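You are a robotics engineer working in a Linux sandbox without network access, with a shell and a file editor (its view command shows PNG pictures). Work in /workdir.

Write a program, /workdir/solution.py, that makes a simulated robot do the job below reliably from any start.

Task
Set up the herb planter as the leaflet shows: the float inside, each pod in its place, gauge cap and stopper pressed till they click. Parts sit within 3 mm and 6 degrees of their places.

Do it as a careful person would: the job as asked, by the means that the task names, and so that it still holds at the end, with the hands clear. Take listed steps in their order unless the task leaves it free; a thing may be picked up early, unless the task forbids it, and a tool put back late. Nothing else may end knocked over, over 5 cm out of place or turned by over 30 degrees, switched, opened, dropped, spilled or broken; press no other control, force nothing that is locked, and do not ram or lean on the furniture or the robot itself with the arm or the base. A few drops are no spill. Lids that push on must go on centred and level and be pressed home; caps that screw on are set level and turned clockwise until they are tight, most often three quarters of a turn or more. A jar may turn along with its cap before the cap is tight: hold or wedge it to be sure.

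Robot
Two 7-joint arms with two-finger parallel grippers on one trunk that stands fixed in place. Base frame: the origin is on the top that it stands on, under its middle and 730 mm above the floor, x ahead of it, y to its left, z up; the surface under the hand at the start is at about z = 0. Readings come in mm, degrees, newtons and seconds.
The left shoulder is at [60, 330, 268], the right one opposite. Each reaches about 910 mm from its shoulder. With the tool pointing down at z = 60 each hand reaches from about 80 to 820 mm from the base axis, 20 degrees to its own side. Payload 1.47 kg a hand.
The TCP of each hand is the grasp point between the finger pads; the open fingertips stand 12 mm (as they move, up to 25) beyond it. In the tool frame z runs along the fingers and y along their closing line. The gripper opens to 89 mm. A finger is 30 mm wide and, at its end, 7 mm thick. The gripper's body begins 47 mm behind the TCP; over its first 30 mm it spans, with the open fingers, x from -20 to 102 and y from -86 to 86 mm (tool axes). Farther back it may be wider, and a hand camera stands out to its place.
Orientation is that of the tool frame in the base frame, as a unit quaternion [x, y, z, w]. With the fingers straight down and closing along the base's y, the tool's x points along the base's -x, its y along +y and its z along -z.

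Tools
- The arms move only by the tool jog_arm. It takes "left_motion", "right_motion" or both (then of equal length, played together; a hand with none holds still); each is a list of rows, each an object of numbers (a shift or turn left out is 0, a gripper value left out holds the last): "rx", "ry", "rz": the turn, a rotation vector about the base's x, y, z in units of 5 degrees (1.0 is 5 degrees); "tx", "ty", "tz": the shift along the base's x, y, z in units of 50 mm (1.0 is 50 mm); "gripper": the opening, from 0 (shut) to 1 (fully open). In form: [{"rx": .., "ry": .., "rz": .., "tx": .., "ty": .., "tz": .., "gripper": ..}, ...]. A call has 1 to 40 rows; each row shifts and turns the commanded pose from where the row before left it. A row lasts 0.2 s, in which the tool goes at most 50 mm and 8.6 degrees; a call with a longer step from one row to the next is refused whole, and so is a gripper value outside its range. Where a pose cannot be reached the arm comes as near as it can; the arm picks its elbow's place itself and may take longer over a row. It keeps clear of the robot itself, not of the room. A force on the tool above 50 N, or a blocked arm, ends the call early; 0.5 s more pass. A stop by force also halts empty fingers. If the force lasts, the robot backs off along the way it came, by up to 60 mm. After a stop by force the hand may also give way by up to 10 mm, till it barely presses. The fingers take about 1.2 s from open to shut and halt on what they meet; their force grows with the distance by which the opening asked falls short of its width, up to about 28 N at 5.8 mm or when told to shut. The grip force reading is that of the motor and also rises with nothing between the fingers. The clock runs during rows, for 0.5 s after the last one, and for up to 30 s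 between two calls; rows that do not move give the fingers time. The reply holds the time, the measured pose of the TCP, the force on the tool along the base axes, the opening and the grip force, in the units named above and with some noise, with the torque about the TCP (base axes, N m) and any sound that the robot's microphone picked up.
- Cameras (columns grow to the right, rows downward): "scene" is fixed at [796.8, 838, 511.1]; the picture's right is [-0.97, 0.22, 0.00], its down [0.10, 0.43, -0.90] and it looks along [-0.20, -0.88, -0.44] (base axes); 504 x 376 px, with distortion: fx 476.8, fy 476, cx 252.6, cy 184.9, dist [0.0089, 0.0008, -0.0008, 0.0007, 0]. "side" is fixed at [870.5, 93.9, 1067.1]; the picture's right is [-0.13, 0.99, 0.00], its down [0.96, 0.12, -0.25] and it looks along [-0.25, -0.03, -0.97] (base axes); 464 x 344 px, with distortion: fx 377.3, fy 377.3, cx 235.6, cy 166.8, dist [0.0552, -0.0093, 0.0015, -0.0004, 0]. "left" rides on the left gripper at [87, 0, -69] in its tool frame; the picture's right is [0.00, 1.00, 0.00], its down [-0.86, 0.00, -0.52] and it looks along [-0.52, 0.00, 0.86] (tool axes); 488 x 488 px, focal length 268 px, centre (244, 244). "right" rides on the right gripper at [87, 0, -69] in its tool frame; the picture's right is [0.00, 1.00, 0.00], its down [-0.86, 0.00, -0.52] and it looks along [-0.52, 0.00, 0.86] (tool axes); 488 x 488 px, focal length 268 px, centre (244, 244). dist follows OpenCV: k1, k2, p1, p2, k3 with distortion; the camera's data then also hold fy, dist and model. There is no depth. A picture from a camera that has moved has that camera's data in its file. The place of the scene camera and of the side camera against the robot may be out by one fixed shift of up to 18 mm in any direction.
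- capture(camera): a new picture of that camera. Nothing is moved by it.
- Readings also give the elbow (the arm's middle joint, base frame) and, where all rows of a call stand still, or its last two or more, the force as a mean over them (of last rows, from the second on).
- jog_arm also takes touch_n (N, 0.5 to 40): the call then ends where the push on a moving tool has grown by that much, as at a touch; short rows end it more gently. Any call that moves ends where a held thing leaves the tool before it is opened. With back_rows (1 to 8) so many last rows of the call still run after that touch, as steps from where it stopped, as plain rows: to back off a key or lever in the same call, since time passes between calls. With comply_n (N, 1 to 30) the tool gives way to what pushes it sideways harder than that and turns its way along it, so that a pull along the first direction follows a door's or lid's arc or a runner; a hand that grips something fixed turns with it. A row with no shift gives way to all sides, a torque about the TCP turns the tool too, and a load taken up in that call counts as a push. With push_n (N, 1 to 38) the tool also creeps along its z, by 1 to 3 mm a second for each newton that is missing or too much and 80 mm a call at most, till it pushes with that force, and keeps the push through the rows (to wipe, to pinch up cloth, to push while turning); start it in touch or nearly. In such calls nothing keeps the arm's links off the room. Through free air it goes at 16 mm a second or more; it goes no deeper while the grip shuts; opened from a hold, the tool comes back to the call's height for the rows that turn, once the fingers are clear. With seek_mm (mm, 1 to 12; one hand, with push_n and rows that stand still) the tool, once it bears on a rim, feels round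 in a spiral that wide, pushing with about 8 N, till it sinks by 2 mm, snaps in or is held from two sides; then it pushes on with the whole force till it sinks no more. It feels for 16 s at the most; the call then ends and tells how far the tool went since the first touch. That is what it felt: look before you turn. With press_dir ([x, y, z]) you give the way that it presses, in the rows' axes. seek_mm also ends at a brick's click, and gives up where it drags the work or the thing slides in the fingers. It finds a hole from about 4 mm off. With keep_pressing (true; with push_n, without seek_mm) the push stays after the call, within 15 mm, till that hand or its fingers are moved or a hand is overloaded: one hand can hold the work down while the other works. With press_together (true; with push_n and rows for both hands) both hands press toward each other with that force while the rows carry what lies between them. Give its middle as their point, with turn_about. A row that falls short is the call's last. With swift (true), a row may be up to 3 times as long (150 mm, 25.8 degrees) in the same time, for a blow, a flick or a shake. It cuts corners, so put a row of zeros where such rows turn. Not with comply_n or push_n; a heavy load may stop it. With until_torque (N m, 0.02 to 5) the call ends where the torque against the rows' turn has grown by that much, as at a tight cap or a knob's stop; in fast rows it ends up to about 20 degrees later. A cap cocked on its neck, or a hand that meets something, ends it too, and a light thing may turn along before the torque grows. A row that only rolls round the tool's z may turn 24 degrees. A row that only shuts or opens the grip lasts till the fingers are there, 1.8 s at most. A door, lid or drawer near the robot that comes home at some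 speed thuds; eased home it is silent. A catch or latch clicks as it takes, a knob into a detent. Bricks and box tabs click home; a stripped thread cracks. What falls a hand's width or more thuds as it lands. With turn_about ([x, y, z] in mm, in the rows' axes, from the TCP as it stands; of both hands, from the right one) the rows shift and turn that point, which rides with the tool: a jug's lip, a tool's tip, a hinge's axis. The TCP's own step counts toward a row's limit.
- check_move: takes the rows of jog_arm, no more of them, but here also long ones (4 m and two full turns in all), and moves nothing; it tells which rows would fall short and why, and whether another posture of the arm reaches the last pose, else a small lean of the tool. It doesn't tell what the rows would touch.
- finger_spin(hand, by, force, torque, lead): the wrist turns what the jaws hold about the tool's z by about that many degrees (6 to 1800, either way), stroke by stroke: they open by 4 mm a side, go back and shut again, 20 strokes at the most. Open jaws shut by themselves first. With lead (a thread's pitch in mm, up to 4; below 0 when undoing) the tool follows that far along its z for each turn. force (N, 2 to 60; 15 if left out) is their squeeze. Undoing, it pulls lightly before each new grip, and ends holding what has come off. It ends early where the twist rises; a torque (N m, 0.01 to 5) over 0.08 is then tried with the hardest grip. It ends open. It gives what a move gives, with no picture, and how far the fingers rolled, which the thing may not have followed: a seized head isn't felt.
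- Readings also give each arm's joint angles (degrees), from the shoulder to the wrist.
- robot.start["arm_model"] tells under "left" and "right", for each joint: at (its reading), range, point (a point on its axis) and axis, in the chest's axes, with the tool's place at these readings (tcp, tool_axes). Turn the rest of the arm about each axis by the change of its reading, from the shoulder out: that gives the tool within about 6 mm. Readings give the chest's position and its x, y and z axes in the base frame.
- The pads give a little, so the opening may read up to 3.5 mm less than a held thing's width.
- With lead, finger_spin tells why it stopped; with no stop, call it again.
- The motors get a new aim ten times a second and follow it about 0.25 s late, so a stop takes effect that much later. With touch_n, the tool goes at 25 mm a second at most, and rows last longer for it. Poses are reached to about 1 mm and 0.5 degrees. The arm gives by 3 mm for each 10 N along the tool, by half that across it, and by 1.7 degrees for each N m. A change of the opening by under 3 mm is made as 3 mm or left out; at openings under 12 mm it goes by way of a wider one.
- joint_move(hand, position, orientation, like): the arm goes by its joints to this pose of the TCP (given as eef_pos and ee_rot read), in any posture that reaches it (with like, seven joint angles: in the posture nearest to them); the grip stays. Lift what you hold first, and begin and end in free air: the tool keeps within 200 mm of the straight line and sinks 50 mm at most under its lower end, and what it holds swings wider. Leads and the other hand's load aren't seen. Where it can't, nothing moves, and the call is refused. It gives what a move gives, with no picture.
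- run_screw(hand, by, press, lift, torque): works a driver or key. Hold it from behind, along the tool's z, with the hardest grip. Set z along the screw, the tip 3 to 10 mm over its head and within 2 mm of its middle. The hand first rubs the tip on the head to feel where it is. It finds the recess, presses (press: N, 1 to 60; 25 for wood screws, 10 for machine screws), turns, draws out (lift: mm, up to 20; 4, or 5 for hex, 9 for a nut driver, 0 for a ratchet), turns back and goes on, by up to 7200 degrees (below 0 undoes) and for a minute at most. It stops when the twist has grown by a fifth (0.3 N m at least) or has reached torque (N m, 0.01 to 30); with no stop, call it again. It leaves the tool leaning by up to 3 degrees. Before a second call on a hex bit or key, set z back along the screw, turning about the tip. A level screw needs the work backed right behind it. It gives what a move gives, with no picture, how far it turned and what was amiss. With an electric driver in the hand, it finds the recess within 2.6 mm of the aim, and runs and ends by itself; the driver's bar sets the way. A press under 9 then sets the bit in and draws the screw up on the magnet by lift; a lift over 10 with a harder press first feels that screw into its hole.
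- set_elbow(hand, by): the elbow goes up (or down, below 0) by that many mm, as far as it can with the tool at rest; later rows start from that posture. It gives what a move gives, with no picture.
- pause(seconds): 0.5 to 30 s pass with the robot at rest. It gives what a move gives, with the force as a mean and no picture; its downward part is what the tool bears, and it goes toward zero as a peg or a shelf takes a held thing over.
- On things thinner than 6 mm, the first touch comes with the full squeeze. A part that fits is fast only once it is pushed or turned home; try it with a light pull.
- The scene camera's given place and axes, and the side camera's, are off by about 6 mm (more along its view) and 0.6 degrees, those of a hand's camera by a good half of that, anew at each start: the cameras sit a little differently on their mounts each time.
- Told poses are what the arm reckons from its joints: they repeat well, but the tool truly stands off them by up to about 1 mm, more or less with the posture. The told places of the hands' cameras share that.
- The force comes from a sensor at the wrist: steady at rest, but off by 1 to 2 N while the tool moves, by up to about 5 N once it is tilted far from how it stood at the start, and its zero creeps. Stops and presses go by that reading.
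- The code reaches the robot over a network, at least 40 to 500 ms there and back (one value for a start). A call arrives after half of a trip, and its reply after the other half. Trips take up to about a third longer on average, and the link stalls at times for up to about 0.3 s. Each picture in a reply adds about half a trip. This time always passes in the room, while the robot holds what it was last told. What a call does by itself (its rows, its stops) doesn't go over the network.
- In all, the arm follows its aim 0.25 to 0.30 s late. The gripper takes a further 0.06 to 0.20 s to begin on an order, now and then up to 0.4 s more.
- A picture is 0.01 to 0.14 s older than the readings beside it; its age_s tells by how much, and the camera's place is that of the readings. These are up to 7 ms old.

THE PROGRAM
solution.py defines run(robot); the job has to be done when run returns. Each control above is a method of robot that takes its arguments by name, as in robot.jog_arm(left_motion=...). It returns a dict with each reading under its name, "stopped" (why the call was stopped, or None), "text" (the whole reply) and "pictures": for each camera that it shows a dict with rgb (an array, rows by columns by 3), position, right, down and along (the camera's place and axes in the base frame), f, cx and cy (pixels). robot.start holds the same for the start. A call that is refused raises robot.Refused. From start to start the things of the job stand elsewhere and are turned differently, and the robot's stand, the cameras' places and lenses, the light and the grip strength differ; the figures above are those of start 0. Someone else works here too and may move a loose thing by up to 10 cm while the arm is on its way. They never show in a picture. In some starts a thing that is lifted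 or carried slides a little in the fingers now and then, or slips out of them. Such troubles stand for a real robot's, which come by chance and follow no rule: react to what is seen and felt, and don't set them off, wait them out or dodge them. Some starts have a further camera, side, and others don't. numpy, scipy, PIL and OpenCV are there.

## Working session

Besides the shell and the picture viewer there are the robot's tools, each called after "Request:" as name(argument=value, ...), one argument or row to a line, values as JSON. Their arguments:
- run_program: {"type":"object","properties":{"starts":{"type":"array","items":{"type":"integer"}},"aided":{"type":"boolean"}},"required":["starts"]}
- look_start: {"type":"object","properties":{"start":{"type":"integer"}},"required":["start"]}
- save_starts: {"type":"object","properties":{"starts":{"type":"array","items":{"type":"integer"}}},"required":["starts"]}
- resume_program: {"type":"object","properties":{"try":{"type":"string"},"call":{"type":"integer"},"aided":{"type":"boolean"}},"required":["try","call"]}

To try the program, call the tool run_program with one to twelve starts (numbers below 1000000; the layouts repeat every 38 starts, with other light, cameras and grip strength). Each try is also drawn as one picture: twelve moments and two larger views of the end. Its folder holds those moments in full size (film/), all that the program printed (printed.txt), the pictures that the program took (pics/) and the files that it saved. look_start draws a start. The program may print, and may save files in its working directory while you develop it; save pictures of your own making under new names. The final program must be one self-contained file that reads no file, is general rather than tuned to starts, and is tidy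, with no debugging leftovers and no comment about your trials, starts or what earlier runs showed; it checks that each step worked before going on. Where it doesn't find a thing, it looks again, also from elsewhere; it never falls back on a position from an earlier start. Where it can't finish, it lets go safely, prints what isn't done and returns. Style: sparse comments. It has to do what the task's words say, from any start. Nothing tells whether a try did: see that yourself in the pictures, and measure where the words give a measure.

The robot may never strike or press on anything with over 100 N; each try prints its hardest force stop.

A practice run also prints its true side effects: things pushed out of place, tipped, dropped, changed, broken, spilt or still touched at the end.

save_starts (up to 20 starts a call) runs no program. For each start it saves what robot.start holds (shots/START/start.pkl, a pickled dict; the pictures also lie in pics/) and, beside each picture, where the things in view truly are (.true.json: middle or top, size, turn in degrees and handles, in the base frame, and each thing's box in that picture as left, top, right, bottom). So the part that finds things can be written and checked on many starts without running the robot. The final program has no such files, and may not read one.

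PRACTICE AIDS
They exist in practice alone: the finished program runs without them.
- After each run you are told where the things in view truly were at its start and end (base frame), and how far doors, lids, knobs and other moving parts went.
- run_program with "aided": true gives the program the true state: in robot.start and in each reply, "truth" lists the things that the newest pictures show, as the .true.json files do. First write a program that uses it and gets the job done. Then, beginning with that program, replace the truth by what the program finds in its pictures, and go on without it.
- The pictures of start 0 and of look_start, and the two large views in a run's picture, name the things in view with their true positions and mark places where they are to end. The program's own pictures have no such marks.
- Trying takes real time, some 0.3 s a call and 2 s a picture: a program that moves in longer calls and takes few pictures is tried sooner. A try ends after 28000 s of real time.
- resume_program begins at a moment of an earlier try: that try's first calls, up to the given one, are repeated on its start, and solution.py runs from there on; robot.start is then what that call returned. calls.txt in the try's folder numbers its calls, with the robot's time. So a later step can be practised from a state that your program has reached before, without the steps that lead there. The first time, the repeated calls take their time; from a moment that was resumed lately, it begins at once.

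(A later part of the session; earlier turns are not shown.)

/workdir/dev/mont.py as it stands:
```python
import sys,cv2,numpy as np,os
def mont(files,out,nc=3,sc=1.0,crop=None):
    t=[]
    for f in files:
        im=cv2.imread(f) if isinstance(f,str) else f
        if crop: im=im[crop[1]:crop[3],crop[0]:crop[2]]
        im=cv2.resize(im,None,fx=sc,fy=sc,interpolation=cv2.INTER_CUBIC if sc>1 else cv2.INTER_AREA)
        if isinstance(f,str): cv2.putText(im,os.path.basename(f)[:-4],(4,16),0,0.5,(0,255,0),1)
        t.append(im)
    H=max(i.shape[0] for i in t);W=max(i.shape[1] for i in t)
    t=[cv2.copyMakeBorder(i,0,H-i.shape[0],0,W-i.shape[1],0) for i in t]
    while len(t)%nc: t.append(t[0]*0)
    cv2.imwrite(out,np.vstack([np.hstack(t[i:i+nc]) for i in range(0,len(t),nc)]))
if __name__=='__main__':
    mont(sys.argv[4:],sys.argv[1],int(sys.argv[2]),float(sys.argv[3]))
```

```bash
cd /workdir && cat src/e_plan.py
```

```text
# ---------------------------------------------------------------- planning

LENS, SIGHT = np.array([87, 0, -69]), np.array([-0.36, 0, 0.93])
CORNERS = np.array(list(itertools.product((0, 1), repeat=3)))
CARRYING, EMPTY, ROLL = 15, 35, 13
TIGHT, ROOMY = 2.5, 7

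# The tool's pose on a thing, the thing in the tool's frame, and the direction from which the hand comes.
Grip = namedtuple('Grip', 'pose load width opening way cost')
Transfer = namedtuple('Transfer', 'arm grip goal place route final')


def nearest(arms, point):
    return min(arms, key=lambda arm: np.linalg.norm(arm.shoulder - point))


def hand_corners(pose, width):
    boxes = gripper_boxes(width)
    return pose.apply(np.where(CORNERS[:, None], boxes[:, 1], boxes[:, 0]).reshape(-1, 3))


def holds(thing):
    """Grips from above for setting a part in; the deck is held by a web between two wells."""
    tip, width, most = thing.shape.hold
    centres, yaws = ((-17, 53), (90, 270)) if thing.shape is DECK else ([0], range(0, 360, 15))
    for x, yaw, lean in itertools.product(centres, yaws, np.linspace(0, most, 2 + most // 12)):
        R = attitude(yaw, lean)
        tool = Pose((x, 0, tip + 15 * np.sin(np.radians(lean))) - R[:, 2] * fingertip(width), R)
        for margin in (20, 10):
            yield Grip(thing.pose @ tool, thing.at(tool.inverse), width, width + margin, thing.pose.axis,
                       abs(x) / 8 + lean / 40 + (20 - margin) / 8)


def pinches(thing):
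    """Grips across a lying or upturned part, at leans that leave room to turn it over."""
    height, width = thing.shape.pinch
    sides = [(heading(thing.pose.axis), roll) for roll in (0, -8, 8)]
    for yaw, roll in sides if thing.tilt < 150 else [(yaw, 0) for yaw in range(0, 360, 30)]:
        frame = turn(EZ * yaw) @ turn(EX * roll)
        rolled = Pose(thing.pose.p, turn(thing.pose.axis * roll) @ turn(EZ * yaw) @ turn(EY * thing.tilt))
        leans = (0, 15) if roll else (-20, 0, 20, 31, 38, 45, 52, 59)
        for side, lean, x, depth in itertools.product((0, 180), leans, (-8, -4, 0, 4, 8), (5, 7.5, 10, 16)):
            R = frame @ attitude(side, lean)
            tool = Pose(rolled.apply(EZ * height) - R @ (x, 0, fingertip(width) - depth), R)
            for margin in (18, 10):
                yield Grip(tool, thing.at(tool.inverse @ rolled), width, width + margin, frame[:, 2],
                           abs(x) / 25 + (16 - depth) / 16 + abs(roll) / 16 + (18 - margin) / 8)


def grabs(thing):
    """Grips for taking a part aside as it is: across it anywhere, or end to end."""
    X, lying, toward = thing.cloud, 35 < thing.tilt < 150, heading(thing.pose.axis)
    unspun = Pose(thing.pose.p, turn(EZ * toward) @ turn(EY * thing.tilt))
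    for yaw, lean, roll, x in itertools.product(range(0, 360, 90 if lying else 20), (0, 15, 30, -15),
                                                (0, -12, 12) if lying else [0], (0, -9, 9, -18, 18)):
        R = turn(EZ * (toward + yaw)) @ turn(EX * roll) @ attitude(0, lean)
        tips = thing.middle - R[:, 0] * x
        height = max(X[:, 2].min() + 3 + abs(lean) / 4 + abs(roll) / 3, X[:, 2].max() - 45)
        tips = tips + R[:, 2] * (height - tips[2]) / R[2, 2]
        between = Pose(tips, R).local(X)
        between = between[(abs(between[:, 0]) < 13) & (between[:, 2] < -3) & (between[:, 2] > -40), 1]
        secure = (thing.middle - tips) @ R[:, 2] < 3 and (abs(x) < 10 or lying and yaw % 180 == 0)
        if secure and len(between) and 5 < np.ptp(between) < 68:
            width = round(np.ptp(between))
            tool = Pose(tips - R @ (0, -(between.min() + between.max()) / 2, fingertip(width)), R)
            for margin in (18, 10):
                yield Grip(tool, thing.at(tool.inverse @ unspun), width, width + margin, -R[:, 2],
                           1 + abs(x) / 15 + abs(roll) / 16 + (18 - margin) / 8)


def poised(grip):
    """The pose from which the fingers come down on a thing."""
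    top = (grip.pose.apply(grip.load.cloud) @ grip.way).max()
    return grip.pose.shifted(grip.way * (top + 10 - (hand_corners(grip.pose, grip.opening) @ grip.way).min()))


def shortfall(grip, goal):
    """How far above a goal the load must be let go, so that the hand stays higher than the load's foot."""
    pose = goal.pose @ grip.load.pose.inverse
    if angle(pose.axis, -EZ) > 62:
        return np.inf
    return max(0, goal.cloud[:, 2].min() + 2 - hand_corners(pose, grip.width)[:, 2].min())


class Planner:
    """Chooses grips, views and routes that keep the arm clear of everything but the thing that it handles."""

    def __init__(self, scene, handled=None, whim=0.0):
        self.scene, self.others, self.whim = scene, scene.around(handled), whim
        self.clouds = [thing.cloud for thing in (*self.others, COLUMNS)]
        self.relief = scene.ground(AREA, self.others).astype('f4')
        self.top = max([90] + [t.cloud[:, 2].max() for t in scene.things if t is not scene.leaflet])

    def headroom(self, pose, width):
        X = hand_corners(pose, width)
        return (X[:, 2] - sample(self.relief, (X - AREA[0, 0])[:, 1::-1] / CELL, cv2.INTER_NEAREST)).min()

    def gaps(self, pose, width, clouds):
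        boxes = gripper_boxes(width).copy()
        boxes[:2, 1, 2] -= 2
        gaps = []
        for cloud in clouds:
            X = pose.local(cloud)
            X = X[(abs(X - (22, 0, -88)) < (100, 104, 130)).all(1)][:, None]
            outside = np.maximum(np.maximum(boxes[:, 0] - X, X - boxes[:, 1]), 0)
            gaps.append(np.sqrt((outside ** 2).sum(2).min(initial=400)))
        return np.array(gaps)

    def rate(self, arm, poses, widths, least=TIGHT):
        """The cost of each pose for a hand with these (shut, open) widths; infinite where it can't be taken."""
        postures, sound = arm.postures(poses)
        costs = np.full(len(poses), np.inf)
        for k in np.flatnonzero(sound):
            pose, (shut, opening) = poses[k], widths[k]
            lean, twist = angle(pose.axis, -EZ), arm.twist(pose)
            if abs(twist) < 168 and self.headroom(pose, shut) > 1.5:
                gaps = self.gaps(pose, opening, self.clouds)
                if gaps.min(initial=20) > least:
                    costs[k] = (3 * (ramp(gaps, 16, 0) ** 2).sum() + (twist / 200) ** 2 + (lean / 60) ** 2
                                + ramp(postures[k, 3], 1.3, 0.7) + ramp(arm.mirror * pose.p[1], -50, 350))
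        return costs + self.whim * np.random.random(len(poses))

    def above(self, pose, width, load=None):
        """The pose raised till the hand, and its load, would pass over everything but the leaflet."""
        lowest = hand_corners(pose, width)[:, 2].min()
        if load:
            lowest = min(lowest, pose.apply(load.cloud)[:, 2].min() + EMPTY - CARRYING)
        return pose.shifted(EZ * max(0, self.top + EMPTY - lowest))

    def margin(self, arm, postures, width, load=None):
        """How near the links come to anything, and the hand and its load to what is tall."""
        poses, balls = arm.chain.links(postures)
        margins = [balls[:, 2].min() - MAT_TOP - 58] + [thing.distance(balls).min() - 58 for thing in self.others]
        margins += [COLUMNS.distance(balls)[arm.mirror * balls[:, 1] > 0].min(initial=999) - 58]
        if self.scene.leaflet:
            tall = [self.scene.leaflet.cloud, COLUMNS.cloud]
            margins += [self.gaps(pose, width, tall).min() for pose in poses]
            margins += [self.scene.leaflet.distance(pose.apply(load.cloud)).min() for pose in poses if load]
        return min(margins)

    def roomiest(self, routes):
        """Of (margin, route) pairs, the first with ample room, or else the one with most."""
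        best = TIGHT, None
        for margin, route in routes:
            if margin > 15:
                return route
            best = max(best, (margin, route), key=lambda pair: pair[0])
        return best[1]

    def carry(self, arm, q, start, end, grip):
        """Stops that lead a load up, across and to above the end; None where the arm can't do that."""
        z = max(self.above(pose, grip.width, grip.load).p[2] for pose in (start, end))
        a, b = (Pose((*pose.p[:2], z), pose.R) for pose in (start, end))
        middle = np.maximum((a.p + b.p) / 2, (520, -999, 0))

        def routes():
            for via in ([], [Pose(b.p, a.R)], [Pose(a.p, b.R)], [Pose(middle, a.R), Pose(middle, b.R)],
                        [Pose((520, a.p[1], z), a.R)], [Pose((520, b.p[1], z), b.R)]):
                postures = arm.track(q, [start, a, *via, b, end])
                if postures is not None:
                    yield self.margin(arm, postures, grip.width, grip.load), [a, *via, b]

        return self.roomiest(routes())

    def hops(self, arm, end):
        """Poses for the joints to pass on the empty hand's way to a pose in free air."""
        def routes():
            for via in ([], *[[Pose((520, y, 300), attitude(heading(np.array([520, y, 0]) - arm.shoulder)))]
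                              for y in (arm.pose.p[1], end.p[1], -200 * arm.mirror)]):
                q, sound = arm.postures([*via, end])
                q = np.vstack([np.linspace(a, b, 16) for a, b in zip([arm.joints, *q], q)])
                lowest = min(hand_corners(pose, OPEN)[:, 2].min() for pose in arm.chain.links(q)[0])
                if sound.all():
                    yield min(self.margin(arm, q, OPEN), lowest - self.top), [*via, end]

        return self.roomiest(routes())

    def come_down(self, arm, stops, width):
        """The posture at the last stop, if the empty hand can come down through them."""
        stops = [self.above(stops[0], width), *stops]
        q, sound = arm.postures(stops[:1])
        postures = arm.track(q[0], stops) if sound[0] else None
        return postures[-1] if postures is not None and self.margin(arm, postures, width) > TIGHT else None

    def places(self, arm, grip, goals, least=TIGHT):
        """(cost, goal, tool pose) for setting a load on the goals, cheapest first."""
        if not goals:
            return []
        lift = shortfall(grip, goals[0])
        poses = [(goal.pose @ grip.load.pose.inverse).shifted(EZ * lift) for goal in goals]
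        costs = self.rate(arm, poses, [(grip.width, grip.width + 14)] * len(poses), least)
        costs += [np.linalg.norm(turn_of(pose.R @ grip.pose.R.T)) / 600 + np.linalg.norm(pose.p - grip.pose.p) / 1500
                  for pose in poses]
        return [(costs[k], goals[k], poses[k]) for k in np.argsort(costs) if costs[k] < np.inf]

    def transfers(self, arms, grips, goals, final, least=TIGHT):
        """Yields ways of bringing a thing to one of the goals, roughly the best first."""
        grips = [grip for grip in grips if goals and self.headroom(grip.pose, grip.width) > 1.5
                 and shortfall(grip, goals[0]) < (1 if final else 11)]
        if not grips:
            return
        costs = np.array([self.rate(arm, [g.pose for g in grips], [(g.width, g.opening) for g in grips], least)
                          for arm in arms]) + [g.cost + shortfall(g, goals[0]) / 3 for g in grips]
        picks = [divmod(k, len(grips)) for k in np.argsort(costs, axis=None) if costs.flat[k] < np.inf]
        for batch in range(0, min(len(picks), 48), 8):
            options = [(costs[a, g] + cost, arms[a], grips[g], goal, place) for a, g in picks[batch:batch + 8]
                       for cost, goal, place in self.places(arms[a], grips[g], goals, least)[:3]]
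            for _, arm, grip, goal, place in sorted(options, key=lambda option: option[0]):
                q = self.come_down(arm, [poised(grip), grip.pose], grip.opening) if goal in goals else None
                route = q is not None and self.carry(arm, q, grip.pose, place, grip)
                if route:
                    yield Transfer(arm, grip, goal, place, route, final)

    def spots(self, arms, part, tilt):
        """The part at rest on roomy spots in easy reach; if lying, with its foot away from the arm."""
        square = np.ones((21, 21), 'u1')
        level = cv2.dilate(self.relief, square) == cv2.erode(self.relief, square)
        inland = (cv2.erode(self.scene.table.astype('u1'), square, iterations=2) > 0) & AHEAD[:, None]
        X = (AREA + EZ * self.relief[..., None])[::5, ::5][(level & inland & (self.relief < MAT_TOP + 1))[::5, ::5]]
        room, goals = np.min([thing.distance(X + EZ * 12) for thing in self.others], 0) - part.size, []
        for arm, _ in itertools.product(arms, range(5)):
            reach = np.linalg.norm((X - arm.shoulder)[:, :2], axis=1)
            worth = np.minimum(room, 60) - abs(reach - 530) / 6 + 3 * X[:, 2]
            worth[(room < 8) | (reach > 650)] = -np.inf
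            if worth.max() > -np.inf:
                place = X[worth.argmax()]
                goals += [resting(part, place, place[2], tilt, heading(arm.shoulder - place) + yaw)
                          for yaw in (range(-60, 61, 30) if tilt % 180 else range(0, 360, 30))]
                room[np.linalg.norm(X - place, axis=1) < 90] = 0
        return goals

    def plan(self, arms, thing, seat, detours=2, gaps=(ROOMY, TIGHT)):
        """The next move of a thing: into its seat, or else to where it is nearer to that."""
        turns = [0] if thing.shape is DECK else range(0, 360, 20)
        seats = [seat.at(seat.pose @ flat(0, 0, 0, yaw)) for yaw in turns]
        tilts, upright, upturned = thing.shape.tilts, thing.tilt < 35, thing.tilt > 150
        direct = next(self.transfers(arms, list(holds(thing)), seats, True), None) if upright else None
        if direct or not detours or not (upright or thing.shape.pinch):
            return direct
        grips = list(holds(thing) if upright else pinches(thing))
        next_tilts = tilts[:1] if upright else tilts[1:2] if upturned else tilts[:detours]
        for least, tilt in itertools.product(gaps, next_tilts):
            goals = self.spots(arms, thing.shape, tilt)
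            for transfer in self.transfers(arms, grips, goals, False, least):
                if upturned or self.plan(arms, transfer.goal, seat, 1 if tilt else 0, [least + 2]):
                    return transfer
                goals.remove(transfer.goal)
        return None

    def clearing(self, arms, thing):
        """A hemmed-in thing, or else a loose neighbour of it, with a move that takes it aside."""
        near = [t for t in self.scene.loose if t.shape is not DECK and t.distance(thing.middle) < 90]
        for other in sorted(near, key=lambda t: (t is not thing) * (1 + t.distance(thing.middle))):
            planner = Planner(self.scene, other, self.whim)
            goals = [goal for goal in planner.spots(arms, other.shape, rest_tilt(other))
                     if np.linalg.norm(goal.middle - thing.middle) > 100]
            grips = [*(holds(other) if other.tilt < 35 else pinches(other)), *grabs(other)]
            for transfer in planner.transfers(arms, grips, goals, False):
                return other, transfer
        return None

    def way_out(self, thing):
        """The direction in which a lying part would roll or slide into more room."""
        def room(way):
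            return (min(other.distance(thing.cloud + way * ROLL).min() for other in (*self.others, COLUMNS))
                    + 5 * self.whim * np.random.random())

        return max((turn(EZ * (heading(thing.pose.axis) + yaw)) @ EX for yaw in range(0, 360, 45)), key=room)

    def viewpoint(self, arm, target, twist, lean, distance):
        """A pose in free air that shows a point, as near as can be to the wished twist and lean."""
        poses = []
        for t, a in sorted(itertools.product(range(-140, 141, 20), (-25, -10, 0, 10, 20, 30)),
                           key=lambda ta: abs(ta[0] - twist) + 2 * abs(ta[1] - lean)):
            R = attitude(heading(target - arm.shoulder) + t * arm.mirror, a)
            pose = Pose(target - R @ (SIGHT * distance + LENS), R)
            rise = self.above(pose, OPEN).p[2] - pose.p[2]
            poses.append(pose.shifted(R @ SIGHT * rise / (R @ SIGHT)[2]))
        for pose, q, sound in zip(poses, *arm.postures(poses)):
            if sound and self.margin(arm, q[None], OPEN) > 15:
                return pose
        return None
```

```bash
cd /workdir && cat src/f_job.py
```

```text
# ---------------------------------------------------------------- the job

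PATIENCE = 20
CLOSE_VIEWS = ((-70, -10, 170), (70, -10, 170))
CALIBRATION_VIEWS = ((0, (-80, 10, 300)), (-110, (-40, 10, 150)), (0, (20, 10, 290)), (110, (70, 10, 150)),
                     (0, (140, 10, 250)))
SEARCH = [(0, 0)] + [(reach, bearing) for reach in (1.2, 2.4) for bearing in (0, 180, 60, 240, 120, 300)]


class Job:
    def __init__(self, robot):
        readings = dict(robot.start)
        self.arms = [Arm(robot, readings, side) for side in ('left', 'right')]
        self.scene, self.whim, self.surveys = Scene(), 0.0, 0
        self.holding, self.sketch, self.clicked, self.presses = None, None, set(), Counter()
        self.oriented = self.upset = self.finished = False

    @property
    def undone(self):
        return [k for k in range(len(self.scene.steps)) if k not in self.scene.fitted]

    def planner(self, handled=None):
        return Planner(self.scene, handled, self.whim)

    def travel(self, arm, pose, width=None):
        """Brings an empty hand to a pose from above, with the other arm out of the way."""
        for other in self.arms:
            if other is not arm and pose is not arm.rest and np.linalg.norm(other.pose.p - other.rest.p) > 20:
                self.travel(other, other.rest)
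        planner = self.planner()
        self.rise(arm, planner)
        if width is not None:
            arm.grip(width)
        over = planner.above(pose, arm.width)
        for hop in planner.hops(arm, over) or [arm.rest, over]:
            arm.repose(hop)
        if over.p[2] > pose.p[2] + 1:
            arm.move(pose)

    def rise(self, arm, planner):
        over = planner.above(arm.pose, arm.width)
        if over.p[2] > arm.pose.p[2] + 3:
            arm.move(over, within=25)

    def view(self, arm, point, wishes):
        pictures = []
        for twist, lean, distance in wishes:
            twist += 60 * self.whim * np.random.uniform(-1, 1)
            pose = self.planner().viewpoint(arm, point, twist, lean, distance)
            if pose:
                self.travel(arm, pose, OPEN)
                pictures.append(arm.look())
        return pictures

    def survey(self):
        """Pictures of the whole table, from other places each time."""
        dx, dy = 40 * np.sin(2.1 * self.surveys), 50 * np.sin(1.3 * self.surveys)
        self.surveys += 1
        pictures = []
        for arm in self.arms:
            for x, y in ((380, 440), (380, 260), (380, 80), (590, 80), (590, 260), (590, 440)):
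                self.travel(arm, Pose((x + dx, (dy - y) * arm.mirror, 270), attitude(0, 15)), OPEN)
                pictures.append(arm.look())
        return pictures

    def get_bearings(self):
        """Finds the mat, leaflet, tank and deck, calibrates both cameras on them, and then finds the small parts."""
        scene = self.scene = Scene()
        for arm in self.arms:
            arm.camera = Camera()
            arm.move(Pose((*arm.pose.p[:2], 340), arm.pose.R), within=50)
            arm.repose(Pose((*arm.rest.p[:2], 340), arm.rest.R))
        pictures = self.survey()
        own = {arm: [p for p in pictures if p.camera is arm.camera] for arm in self.arms}
        for arm in self.arms:
            balance(arm.camera, own[arm])
        scene.find_mat(pictures)
        scene.leaflet = find_leaflet(pictures)
        deck = scene.find_deck(pictures, [MAT_TOP])
        scene.tank, scene.loose = scene.find_tank(pictures), [deck]
        if min(thing.quality for thing in (scene.mat, scene.leaflet, scene.tank, deck)) < FAIR / 2:
            raise Setback('the mat, leaflet, tank and deck were not all found')
        for arm in self.arms[::-1]:
            for u, wish in CALIBRATION_VIEWS:
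                own[arm] += self.view(arm, scene.tank.pose.apply((u, 0, 50)), [wish])
            if calibrate(arm.camera, own[arm], [scene.tank, deck], scene.things) < FIRM:
                raise Setback('the tank did not stay in its place')
        pictures = sum(own.values(), [])
        scene.mat, scene.leaflet = fit(scene.mat, pictures, FLAT), fit(scene.leaflet, pictures, FLAT)
        scene.rack, scene.table = Thing(RACK, scene.mat.pose), find_table(pictures, scene.mat, scene.leaflet)
        pods = read_leaflet(scene.leaflet, pictures)
        if not pods:
            raise Setback('the leaflet could not be read')
        scene.steps = assembly(pods)
        scene.take_stock(pictures)
        self.oriented, self.upset = True, any(scene.missing(step.part) for step in scene.steps)

    def pick_out(self, part):
        """A loose part of this kind; one that has come to lie on the planter goes first."""
        found = [thing for thing in self.scene.loose if thing.shape is part]
        if not found:
            raise Setback(f'the {part.name} is not to be seen')
        return max(found, key=lambda t: 2 * self.scene.on_planter(t) + t.quality + self.whim * np.random.random())

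    def take(self, thing, transfer, pictures):
        """Grips a thing as planned, after a last look, and lifts it clear."""
        arm, grip = transfer.arm, transfer.grip
        self.travel(arm, poised(grip), grip.opening)
        last, others = arm.look(), self.scene.around(thing)
        found = self.scene.settle(thing, [*pictures, last], others)
        if fit(found, [last], np.array(FLAT) / 20, others).quality < 0.5 * found.quality:
            raise Setback(f'the {thing.shape.name} has moved')
        change = found.pose @ thing.pose.inverse
        if thing.shape is not DECK:
            change = Pose().turned(swing(thing.pose.axis, found.pose.axis), thing.middle)
            change = change.shifted(found.middle - thing.middle)
        pose = change @ grip.pose
        arm.move(change @ poised(grip), pace=0.3)
        arm.feel(pose, 7, pace=0.1)
        if np.linalg.norm(arm.pose.p - pose.p) > 3:
            raise Setback(f'the fingers did not get down beside the {thing.shape.name}')
        load = arm.pose.inverse @ pose @ grip.load.pose
        load.p[1] = grip.load.pose.p[1]
        arm.grip(0)
        if not -4 < arm.width - grip.width < 4:
            arm.grip(grip.opening)
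            raise Setback(f'the fingers missed the {thing.shape.name}')
        self.scene.loose.remove(thing)
        self.holding = arm, grip._replace(pose=arm.pose, load=thing.at(load), width=arm.width)
        self.sketch = Sketch(thing.at(arm.pose @ load), arm.look())
        arm.move(arm.pose.shifted(grip.way * 15), pace=0.15)

    def check_load(self):
        """Looks at how the load sits in the fingers, and returns the picture."""
        arm, grip = self.holding
        if arm.width < grip.width - 4:
            raise Setback(f'the {grip.load.shape.name} has slipped')
        picture = arm.look()
        found = follow(Thing(self.sketch, arm.pose @ grip.load.pose), picture)
        load = arm.pose.inverse @ found.pose
        load.p[1] = grip.load.pose.p[1]
        self.holding = arm, grip._replace(load=Thing(grip.load.shape, load, found.quality))
        return picture

    def aim(self, goal, near):
        """The tool pose that puts the load on a goal; a round part's turn is taken from the pose near."""
        load = self.holding[1].load
        if load.shape is DECK:
            return goal.pose @ load.pose.inverse
        R = swing(near.R @ load.pose.axis, goal.pose.axis) @ near.R
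        return Pose(goal.pose.p - R @ load.pose.p, R)

    def carry(self, transfer):
        arm, grip = self.holding
        arm.move(*self.planner().carry(arm, arm.joints, arm.pose, transfer.place, grip) or transfer.route, pace=0.7)

    def let_go(self):
        arm, grip = self.holding
        arm.grip(grip.width + (19 if grip.load.shape is DECK else 15))
        self.holding = None
        arm.move(arm.pose.shifted(EZ * 25), pace=0.2, within=25)

    def set_down(self, transfer):
        arm = transfer.arm
        self.carry(transfer)
        self.check_load()
        place = self.aim(transfer.goal, transfer.place)
        place = place.shifted(EZ * max(0, 1 - self.planner().headroom(place, arm.width)))
        arm.move(place.shifted(EZ * 20), pace=0.6)
        arm.feel(place.shifted(-EZ * 5), 4, pace=0.04)
        self.let_go()
        self.scene.loose.append(transfer.goal)

    def line_up(self, k, place):
        """Brings the load to just over its seat, correcting by sight at two heights."""
        scene, step, arm = self.scene, self.scene.steps[k], self.holding[0]
        pictures, loads = [], []
        for height in (step.entry + 12, step.entry + 5):
            pictures.append(self.check_load())
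            grip = self.holding[1]
            loads.append(grip.load.at(arm.pose @ grip.load.pose))
            if not scene.check_planter(pictures, *loads):
                raise Setback('the planter is not where it was')
            place = self.aim(scene.seat(k), place)
            if self.planner().gaps(place, grip.width, [t.cloud for t in scene.things]).min() < 1:
                raise Setback(f'the fingers have no room to set the {step.part.name} in')
            arm.move(Pose((*place.p[:2], arm.pose.p[2]), place.R), place.shifted(EZ * height), pace=0.4)
        return place

    def feel_in(self, step, place):
        """Lowers the load till it bears; while that is on a rim, it tries again a little to one side."""
        arm = self.holding[0]
        for reach, bearing in SEARCH:
            goal = place.shifted(turn(EZ * (heading(place.R[:, 0]) + bearing)) @ EX * reach)
            if reach:
                arm.move(arm.pose.shifted(EZ * 2), Pose((*goal.p[:2], arm.pose.p[2] + 2), goal.R), pace=0.1)
            arm.feel(goal.shifted(-EZ * 6), 4, pace=0.04)
            if arm.pose.p[2] < place.p[2] + step.caught or arm.clicked:
                return True
        return False

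    def set_in(self, k, transfer):
        step, arm, place = self.scene.steps[k], transfer.arm, transfer.place
        self.carry(transfer)
        arm.clicked = False
        for _ in range(2):
            place = self.line_up(k, place)
            if self.feel_in(step, place):
                self.clicked |= {k} if arm.clicked else set()
                return self.let_go()
            arm.move(place.shifted(EZ * (step.entry + 30)), pace=0.3)
        raise Setback(f'the {step.part.name} does not go in')

    def confirm(self, k):
        """Looks whether a part sits in its seat, and notes it as fitted or loose."""
        scene = self.scene
        arm = nearest(self.arms, scene.seat(k).middle)
        if k == DECK_STEP:
            pictures = [p for u in (-70, 70) for p in self.view(arm, scene.seat(k).pose.apply((u, 0, 0)), CLOSE_VIEWS)]
        else:
            pictures = self.view(arm, scene.seat(k).middle, CLOSE_VIEWS)
            if not scene.check_planter(pictures, scene.seat(k)):
                raise Setback('the planter is not where it was')
        seat = scene.seat(k)
        square = fit(seat, pictures, FLAT, scene.things)
        found = max(square, fit(square, pictures, (3, 3, 3, 4, 4, 1), scene.things, reaches=(8, 6, 4, 2)),
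                    key=lambda t: t.quality + 0.04 * (t is square))
        if found.quality < FAIR:
            raise Setback(f'the {seat.shape.name} is not in its seat')
        if not scene.sits(found, k):
            scene.loose.append(found)
            return False
        scene.fitted[k] = seat
        if k == DECK_STEP:
            scene.move_planter(square)
        return True

    def point_at(self, thing, spot, attitudes):
        """Brings shut fingertips to over a spot on a thing; returns the arm and the pose in which they would touch."""
        poses, planner = [Pose(spot - R[:, 2] * fingertip(0), R) for R in attitudes], self.planner(thing)
        costs = {arm: planner.rate(arm, poses, [(0, 0)] * len(poses)) for arm in self.arms}
        arm = min(costs, key=lambda arm: costs[arm].min())
        if costs[arm].min() == np.inf:
            raise Setback(f'the {thing.shape.name} can not be reached')
        pose = poses[costs[arm].argmin()]
        self.travel(arm, pose.shifted(EZ * 30), 0)
        return arm, pose

    def roll_out(self, thing):
        """Rolls a lying part from beside a wall, under the fingertips; they go twice as far as it does."""
        if not 35 < thing.tilt < 150:
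            raise Setback(f'there is no way to take the {thing.shape.name}')
        (height, width), way = thing.shape.pinch, self.planner(thing).way_out(thing)
        arm, pose = self.point_at(thing, thing.pose.apply(EZ * height) + EZ * width / 2,
                                  [turn(np.cross(EZ, way) * lean) @ attitude(heading(way) + side)
                                   for side in (0, 180) for lean in (0, 10, 20)])
        if not arm.feel(pose.shifted(-EZ * 5), 3, pace=0.04):
            raise Setback(f'the {thing.shape.name} was not felt')
        arm.jog(arm.rows([arm.pose.shifted(way * 2 * ROLL)], 0.03), push_n=4, press_dir=[0, 0, -1])
        arm.move(arm.pose.shifted(EZ * 25), pace=0.1, within=25)
        thing.pose = thing.pose.shifted(way * ROLL)

    def press(self, k):
        """Presses a part with the shut fingertips, ever harder, till it clicks."""
        thing = self.scene.fitted[k]
        arm, pose = self.point_at(thing, thing.pose.apply(EZ * thing.shape.high[2]), map(attitude, range(0, 360, 15)))
        if not self.scene.check_planter([arm.look()]):
            raise Setback('the planter is not where it was')
        pose = Pose(thing.pose.apply(EZ * (thing.shape.high[2] + fingertip(0))), pose.R)
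        arm.move(pose.shifted(EZ * 10), pace=0.4)
        arm.clicked = False
        if not arm.feel(pose.shifted(-EZ * 4), 3, pace=0.04):
            raise Setback(f'the {thing.shape.name} was not felt')
        for force in (14, 22, 30, 38, 38):
            if not arm.clicked:
                arm.push(force)
        if not arm.clicked:
            arm.feel(arm.pose.shifted(-EZ * 6), 7, pace=0.01)
        self.clicked |= {k} if arm.clicked else set()
        arm.move(pose.shifted(EZ * 25), pace=0.3, within=25)

    def advance(self, k):
        """Makes one move toward getting a part into its seat."""
        scene, part = self.scene, self.scene.steps[k].part
        thing = self.pick_out(part)
        scene.tried.append(thing.middle)
        pictures = self.view(nearest(self.arms, thing.middle), thing.middle, CLOSE_VIEWS)
        if scene.on_planter(thing):
            scene.check_planter(pictures)
        if not scene.refresh(pictures):
            raise Setback('a part has left its place')
        if thing not in scene.loose:
            return
        if thing.quality < SURE:
            scene.reconsider(thing, pictures)
        if scene.sits(thing, k):
            scene.loose.remove(thing)
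        else:
            transfer = self.planner(thing).plan(self.arms, thing, scene.seat(k))
            if not transfer:
                thing, transfer = self.planner().clearing(self.arms, thing) or (thing, None)
            if not transfer:
                return self.roll_out(thing)
            self.clicked.discard(k)
            self.take(thing, transfer, pictures)
            if not transfer.final:
                return self.set_down(transfer)
            self.set_in(k, transfer)
        self.confirm(k)

    def inspect(self):
        """Looks once more at the parts on top of the finished planter."""
        for k, step in enumerate(self.scene.steps):
            if step.part in (CAP, STOPPER, DOME):
                del self.scene.fitted[k]
                if not self.confirm(k):
                    return
        self.finished = True

    def empty_hand(self):
        """Puts down whatever is held: on a free spot if there is a way, else where it is."""
        arm, grip = self.holding
        arm.call('pause', seconds=1.2)
        if arm.width > 3:
            planner = self.planner()
            goals = planner.spots(self.arms, grip.load.shape, rest_tilt(grip.load.at(grip.pose @ grip.load.pose)))
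            for _, goal, place in planner.places(arm, grip, goals)[:6]:
                route = arm.width > grip.width - 4 and planner.carry(arm, arm.joints, arm.pose, place, grip)
                if route:
                    return self.set_down(Transfer(arm, grip, goal, place, route, False))
            arm.feel(arm.pose.shifted(-EZ * 170), 5, pace=0.1)
        self.let_go()

    def recover(self):
        if self.holding:
            self.empty_hand()
        self.scene.take_stock(self.survey())
        self.upset = False

    def unpressed(self):
        return [k for k in self.scene.fitted if self.scene.steps[k].part in (CAP, STOPPER) and k not in self.clicked]

    def act(self):
        """Does the next thing that is due."""
        due = [k for k in self.unpressed() if self.presses[k] < 3]
        if not self.oriented:
            self.get_bearings()
        elif self.upset:
            self.recover()
        elif due:
            self.presses[due[0]] += 1
            self.press(due[0])
        elif self.undone:
            self.advance(self.undone[0])
        else:
            self.inspect()

    def work(self):
        """Goes on as long as parts keep getting fitted; after setbacks it varies its views and grips."""
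        most, stalls = 0, 0
        while not self.finished and stalls < PATIENCE:
            stalls += 1
            try:
                self.act()
            except Setback as setback:
                print('Trying again:', setback)
                self.upset, self.whim = True, min(1.0, self.whim + 0.25)
            if len(self.scene.fitted) > most:
                most, stalls, self.whim, self.scene.tried = len(self.scene.fitted), 0, 0.0, []

    def withdraw(self):
        for _ in range(3):
            with contextlib.suppress(Setback):
                if self.holding:
                    self.empty_hand()
                for arm in sorted(self.arms, key=lambda arm: arm.pose.p[2]):
                    self.travel(arm, arm.rest, OPEN)
                return


def run(robot):
    job = Job(robot)
    try:
        job.work()
    finally:
        job.withdraw()
    steps = job.scene.steps
    faults = [f'{steps[k].part.name} not in place' for k in job.undone]
    faults += [f'{steps[k].part.name} not heard to click' for k in job.unpressed()]
    print('Not done: ' + ', '.join(faults) if faults else 'The planter is set up.')
```

```bash
cd /workdir && ls -t tmp/*.py | head -8; ls runs | tail -20; cat dev/off.py; cat dev/wrap.py; cat dev/sum.sh; cat $(ls -t tmp/n*.py | head -1)
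```

```text
tmp/n17.py
tmp/n16.py
tmp/n15.py
tmp/p2.py
tmp/n2.py
tmp/w1.py
tmp/n14.py
tmp/n13.py
028_start616
028_start624
029_start613
030_start613
031_start613
032_start101
032_start108
032_start116
032_start613
033_start613
034_start11
034_start616
035_start103
035_start105
035_start109
035_start112
035_start117
035_start122
036_start103
037_start117
import sys,pickle,json,glob,time,os
sys.path.insert(0,'/workdir/dev')
for f in sorted(glob.glob('/workdir/src/[a-z]_*.py')): exec(compile(open(f).read(),f,'exec'))
from mont import mont
np.set_printoptions(precision=2,suppress=True,linewidth=170)
NOM=Pose([87,0,-69],np.array([[0,1,0],[-.8557,0,-.5175],[-.5175,0,.8557]]).T)
def mk(d,cam,width=None):
    told=Pose(d['position'],Rotation.from_matrix(np.array([d['right'],d['down'],d['along']]).T).as_matrix())
    p=Picture(d,cam,d.get('tool') or told@NOM.inverse,d['width'] if width is None else width); p.rgb=d['rgb']; p.tag=d.get('tag'); p.hand=d.get('hand'); return p
def pngpic(f,cam,width=89):
    d=json.load(open(f[:-4]+'.json')); d['rgb']=cv2.imread(f)[...,::-1].copy(); return mk(d,cam,width)
SH={'float':FLOAT,'deck':DECK,'net pot':POT,'purple':PODS[0],'yellow':PODS[1],'orange':PODS[2],'dome':DOME,'gauge':CAP,'stopper':STOPPER,'tank':TANK,'mat':MAT}
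def true_things(truth):
    o=[]
    for t in truth:
        for k,s in SH.items():
            if k in t['name']:
                th=Thing(s,flat(*t['centre'][:2],t['foot_top_z'][0],t['yaw'])); th.t=t; o.append(th)
    return o
def dataset(s,run='007'):
    d=pickle.load(open(glob.glob(f'/workdir/runs/{run}_start{s}/data.pkl')[0],'rb')); cams={'left':Camera(),'right':Camera()}
    return [mk(p,cams[p['hand']]) for p in d['pics']],cams,true_things(d['truth']),d
def draw(thing,pic,others=(),size=300,pad=1.25,gam=.7,more=()):
    c=pic.project(thing.middle); r=thing.shape.size*pic.f/pic.pose.local(thing.middle)[2]*pad; k=size/2/r
    M=np.array([[k,0,size/2-k*c[0]],[0,k,size/2-k*c[1]]])
    im=cv2.warpAffine(pic.rgb[...,::-1],M,(size,size),flags=cv2.INTER_CUBIC); im=(255*(im/255)**gam).astype('u1')
    for th in (thing,*more):
        o=Outline(th,pic,others)
        for uv,cr in zip(o.uv,o.crease):
            q=(uv*k+M[:,2])*16; cv2.circle(im,(int(q[0]),int(q[1])),14,(255,255,0) if cr else (0,255,0),-1,cv2.LINE_AA,4)
    cv2.putText(im,'%s %.2f'%(thing.shape.name,thing.quality),(2,12),0,.45,(0,0,255),1)
    return im
def logset(run,cams=None):
    L=pickle.load(open(f'/workdir/runs/{run}/log.pkl','rb')); cams=cams or {'left':Camera(),'right':Camera()}; P=[]
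    for d in L:
        d=dict(d); d['tool']=Pose(*d['tool']); p=mk(d,cams[d['hand']]); p.truth=d.get('truth'); P.append(p)
    return P,cams
ALLSH={s.name:s for s in (MAT,RACK,LEAFLET,TANK,DECK,FLOAT,CAP,STOPPER,POT,DOME,*PODS)}
class Run:
    def __init__(s,run):
        s.dir=glob.glob(f'/workdir/runs/*{run}')[-1] if not os.path.isdir(f'/workdir/runs/{run}') else f'/workdir/runs/{run}'
        s.M={m['n']:m for m in pickle.load(open(s.dir+'/meta.pkl','rb'))}; s.cams={}
        F=sorted((f for f in glob.glob(s.dir+'/pics/*.png') if not os.path.basename(f).startswith('000')),key=lambda f:int(os.path.basename(f).split('_')[0])); s.F=dict(zip(s.M,F))
    def pic(s,n,cam=None):
        m=s.M[n]; f=s.F[n][:-4]; d=json.load(open(f+'.json')); d['rgb']=cv2.imread(f+'.png')[...,::-1].copy(); d.update(tool=Pose(*m['tool']),width=m['width'],tag=m['tag'],hand=m['hand'])
        if cam is None:
            l=[x for x in s.M.values() if x['hand']==m['hand']][-1]; cam=s.cams.get(m['hand'])
            if cam is None: cam=s.cams[m['hand']]=Camera(); cam.mount=Pose(*l['mount']); cam.cast=l['cast']
        p=mk(d,cam); p.n=n; p.truth=m['truth']; return p
    def scene(s,n):
        sc=Scene(); k=0
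        for name,p,R,q,kind in s.M[n]['scene']:
            t=Thing(ALLSH[name],Pose(p,R),q)
            if name in('mat','rack','leaflet','tank'): setattr(sc,name,t)
            elif kind=='loose': sc.loose.append(t)
            else: sc.fitted[k]=t; k+=1
        return sc
    def load(s,n):
        l=s.M[n]['load']; return l and Thing(ALLSH[l[0]],Pose(*s.M[n]['tool'])@Pose(l[1],l[2]))
SHO=[np.array([60,330,268.]),np.array([60,-330,268.])]


# ================= development wrapper (never part of the final program)
import pickle, time, functools as _ft
np.set_printoptions(precision=1, suppress=True, linewidth=200)
_S = dict(n=0, tag='', job=None, truth=[], t0=time.time()); _LOG = []; _F = open('trace.txt', 'w')
_N = {'float': 'float', 'deck': 'deck', 'net pot': 'net pot', 'basil pod': 'purple', 'mint pod': 'yellow', 'thyme pod': 'orange', 'dome': 'dome', 'gauge cap': 'gauge', 'stopper': 'stopper', 'tank': 'tank'}
def _say(*a):
    print('%4d' % _S['n'], *a, file=_F, flush=True)
def _terr(t):
    c = [np.array(x['centre']) for x in _S['truth'] if _N.get(t.shape.name, '?') in x['name']]
    if not c: return ''
    d = min((t.middle - x for x in c), key=np.linalg.norm); return 'err%s' % d
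def _th(t): return '%s@%s t%.0f q%.2f %s' % (t.shape.name, t.middle, t.tilt, t.quality, _terr(t))
def _snap(sc): return [(t.shape.name, t.pose.p.copy(), t.pose.R.copy(), t.quality, 'loose' if t in sc.loose else 'fixed') for t in sc.things + [sc.mat] if t]
_call = Arm.call
def _c(self, control, **kw):
    _S['n'] += 1; r = _call(self, control, **kw)
    if r.get('truth') and control == 'capture':
        names = {x['name'] for x in r['truth']}; _S['truth'] = r['truth'] + [x for x in _S['truth'] if x['name'] not in names]
    if control == 'capture':
        j = _S['job']; h = j.holding
        _LOG.append(dict(n=_S['n'], hand=self.side, tool=(self.pose.p, self.pose.R), width=self.width, tag=_S['tag'], truth=r.get('truth'), mount=(self.camera.mount.p, self.camera.mount.R), cast=self.camera.cast, scene=_snap(j.scene), load=h and (h[1].load.shape.name, h[1].load.pose.p, h[1].load.pose.R)))
    elif r.get('stopped') or r.get('heard') or 'push_n' in kw:
        _say('   ', control, {k: v for k, v in kw.items() if k in ('touch_n', 'push_n', 'seek_mm')}, self.pose.p - (_S['place'].p if _S.get('place') else 0), 'F', self.reading('wrist_force'), 'w%.1f' % self.width, str(r.get('stopped')).replace('the force on the tool changed by as much as was asked', 'touch').split('; the comm')[0][:110], r.get('heard') or '')
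    return r
Arm.call = _c
def _wrap(cls, name, before=None, after=None, tag=False):
    f = getattr(cls, name)
    @_ft.wraps(f)
    def g(self, *a, **k):
        old = _S['tag']
        if tag: _S['tag'] = name
        if before: before(self, *a, **k)
        try: r = f(self, *a, **k)
        except Setback as e:
            if name == 'act': _say('SETBACK', e)
            raise
        finally: _S['tag'] = old
        if after: after(self, r, *a, **k)
        return r
    setattr(cls, name, g)
def _dump(j, *a):
    pickle.dump(_LOG, open('meta.pkl', 'wb')); pickle.dump(_MV, open('moves.pkl', 'wb'))
def _adv(j, k):
    _dump(j); _say('== step', k, j.scene.steps[k].part.name, 't=%.0f real %.0f cpu %.0f' % (j.arms[0].readings['t'], time.time() - _S['t0'], time.process_time()))
_wrap(Job, 'advance', _adv, tag=True)
_wrap(Job, 'get_bearings', None, lambda j, r: _say('bearings', [(a.camera.mount.p, turn_of(a.camera.mount.R)) for a in j.arms], *['\n       ' + _th(t) for t in j.scene.things]), tag=True)
_wrap(Job, 'recover', lambda j: _say('recover'), lambda j, r: _say('stock', *['\n       ' + _th(t) for t in j.scene.loose]), tag=True)
def _take(j, t, tr, P):
    pl = j.planner(t); g = tr.grip
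    _say('take', _th(t), tr.arm.side, 'lean %.0f->%.0f twist %.0f->%.0f gap %.0f' % (angle(g.pose.axis, -EZ), angle(tr.place.axis, -EZ), tr.arm.twist(g.pose), tr.arm.twist(tr.place), pl.gaps(g.pose, g.opening, pl.clouds).min()), '' if tr.final else 'to %s t%.0f' % (tr.goal.middle, tr.goal.tilt))
_wrap(Job, 'take', _take, lambda j, r, t, tr, P: _say('    held w%.1f' % tr.arm.width, j.holding[1].load.pose.p - tr.grip.load.pose.p, 'q', np.degrees(tr.arm.joints).round()), tag=True)
def _cl0(j): _S['l0'] = j.holding[1].load
def _cl1(j, r):
    a, g = j.holding; _say('    load q%.2f' % g.load.quality, 'd', g.load.pose.p - _S['l0'].pose.p, 'turn', turn_of(g.load.pose.R @ _S['l0'].pose.R.T), _terr(g.load.at(a.pose @ g.load.pose)))
_wrap(Job, 'check_load', _cl0, _cl1)
def _mp(sc, f): _say('    planter q%.2f' % f.quality, 'd', f.pose.p - sc.planter.pose.p, '%.2f' % turn_of(f.pose.R @ sc.planter.pose.R.T)[2], _terr(f)[:-1].rsplit(' ', 1)[0])
_wrap(Scene, 'move_planter', _mp)
def _lg(j):
    a, g = j.holding; k = _S.get('k'); t = g.load.at(a.pose @ g.load.pose)
    _say('    let go', t.pose.p - (j.scene.seat(k).pose.p if k is not None else 0), 'tilt %.1f' % t.tilt)
_wrap(Job, 'let_go', _lg)
_wrap(Job, 'set_in', lambda j, k, p: _S.update(k=k), lambda j, r, k, p: _S.update(k=None), tag=True)
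_wrap(Job, 'set_down', lambda j, g: _S.update(k=None), tag=True)
_fit = fit
def fit(*a, **k):
    r = _fit(*a, **k)
    if _S['tag'] == 'confirm' and r.shape is not _S['job'].scene.planter.shape:
        s = _S['job'].scene.seat(_S['ck']); _say('    confirm q%.2f' % r.quality, r.middle - s.middle, 'tilt %.1f' % r.tilt, _terr(s))
    return r
_wrap(Job, 'confirm', lambda j, k: _S.update(ck=k), lambda j, r, k: r or _say('NOT SEATED'), tag=True)
_wrap(Job, 'press', None, lambda j, r, k: _say('    pressed', j.clicked), tag=True)
_wrap(Job, 'survey', tag=True)
_wrap(Job, 'roll_out', lambda j, t: _say('ROLL', _th(t)), lambda j, r, t: _say('    rolled to', t.middle), tag=True)
_wrap(Job, 'act')
_wrap(Job, 'inspect', lambda j: _say('== inspect'))
def _fi0(j, step, place): _S['place'] = place
_wrap(Job, 'feel_in', _fi0, lambda j, r, s, p: (_S.update(place=None), r or _say('NOT IN')))
_MV = []
def _mv0(a, *s, **k): _S['p0'] = a.pose.p
_wrap(Arm, 'move', _mv0, lambda a, r, *s, **k: _MV.append((_S['n'], a.side, _S['p0'], s[-1].p, a.pose.p, turn_of(a.pose.R @ s[-1].R.T))))
def _rf0(sc, P): _S['before'] = list(sc.loose)
def _rf1(sc, r, P):
    for t in _S['before']:
        if t not in sc.loose: _say('    GONE', _th(t))
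    for t in sc.loose:
        if t not in _S['before']: _say('    NEW', _th(t))
_wrap(Scene, 'refresh', _rf0, _rf1)
_wrap(Job, '__init__', lambda j, r: _S.update(job=j))
_run = run
def run(robot):
    np.random.seed(1)
    try: _run(robot)
    finally:
        _dump(None); j = _S['job']; _say('end t=%.0f real %.0f cpu %.0f' % (j.arms[0].readings['t'], time.time() - _S['t0'], time.process_time()))
#!/bin/sh
# dev/sum.sh RUNPREFIX : one-line events per run
for d in /workdir/runs/$1_start*; do echo "## $(basename $d) $(tail -1 $d/trace.txt) | $(tail -1 $d/printed.txt | cut -c1-150)"
grep -E 'TESTDROP|SETBACK [^t]|SETBACK th|NOT |GONE|NEW|left the tool|force on the tool [^c]|blocked' $d/trace.txt | cut -c1-150 | uniq -f1 | head -${2:-14}; done
exec(open('dev/off.py').read())
r=Run('036_start103'); rd=pickle.load(open('shots/27/start.pkl','rb')); arms=[Arm(None,rd,h) for h in ('left','right')]
ns=list(r.M); n=[n for n in ns if n>44][0]; sc=r.scene(n); th=[t for t in sc.loose if t.shape is PODS[1]][0]; pl=Planner(sc,th); print(th.middle,heading(th.pose.axis))
names=[t.shape.name for t in pl.others]+['col']; out=[]
for g in [*grabs(th),*pinches(th)]:
    if pl.headroom(g.pose,g.width)>1.5:
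        gp=pl.gaps(g.pose,g.opening,pl.clouds); k=np.argsort(gp)[:2]; out.append((round(gp.min(),1),[(names[i],round(gp[i],1)) for i in k],g.width,g.opening,round(angle(g.pose.axis,-EZ))))
print(len(out))
for o in sorted(out,reverse=True)[:4]: print(o)
```

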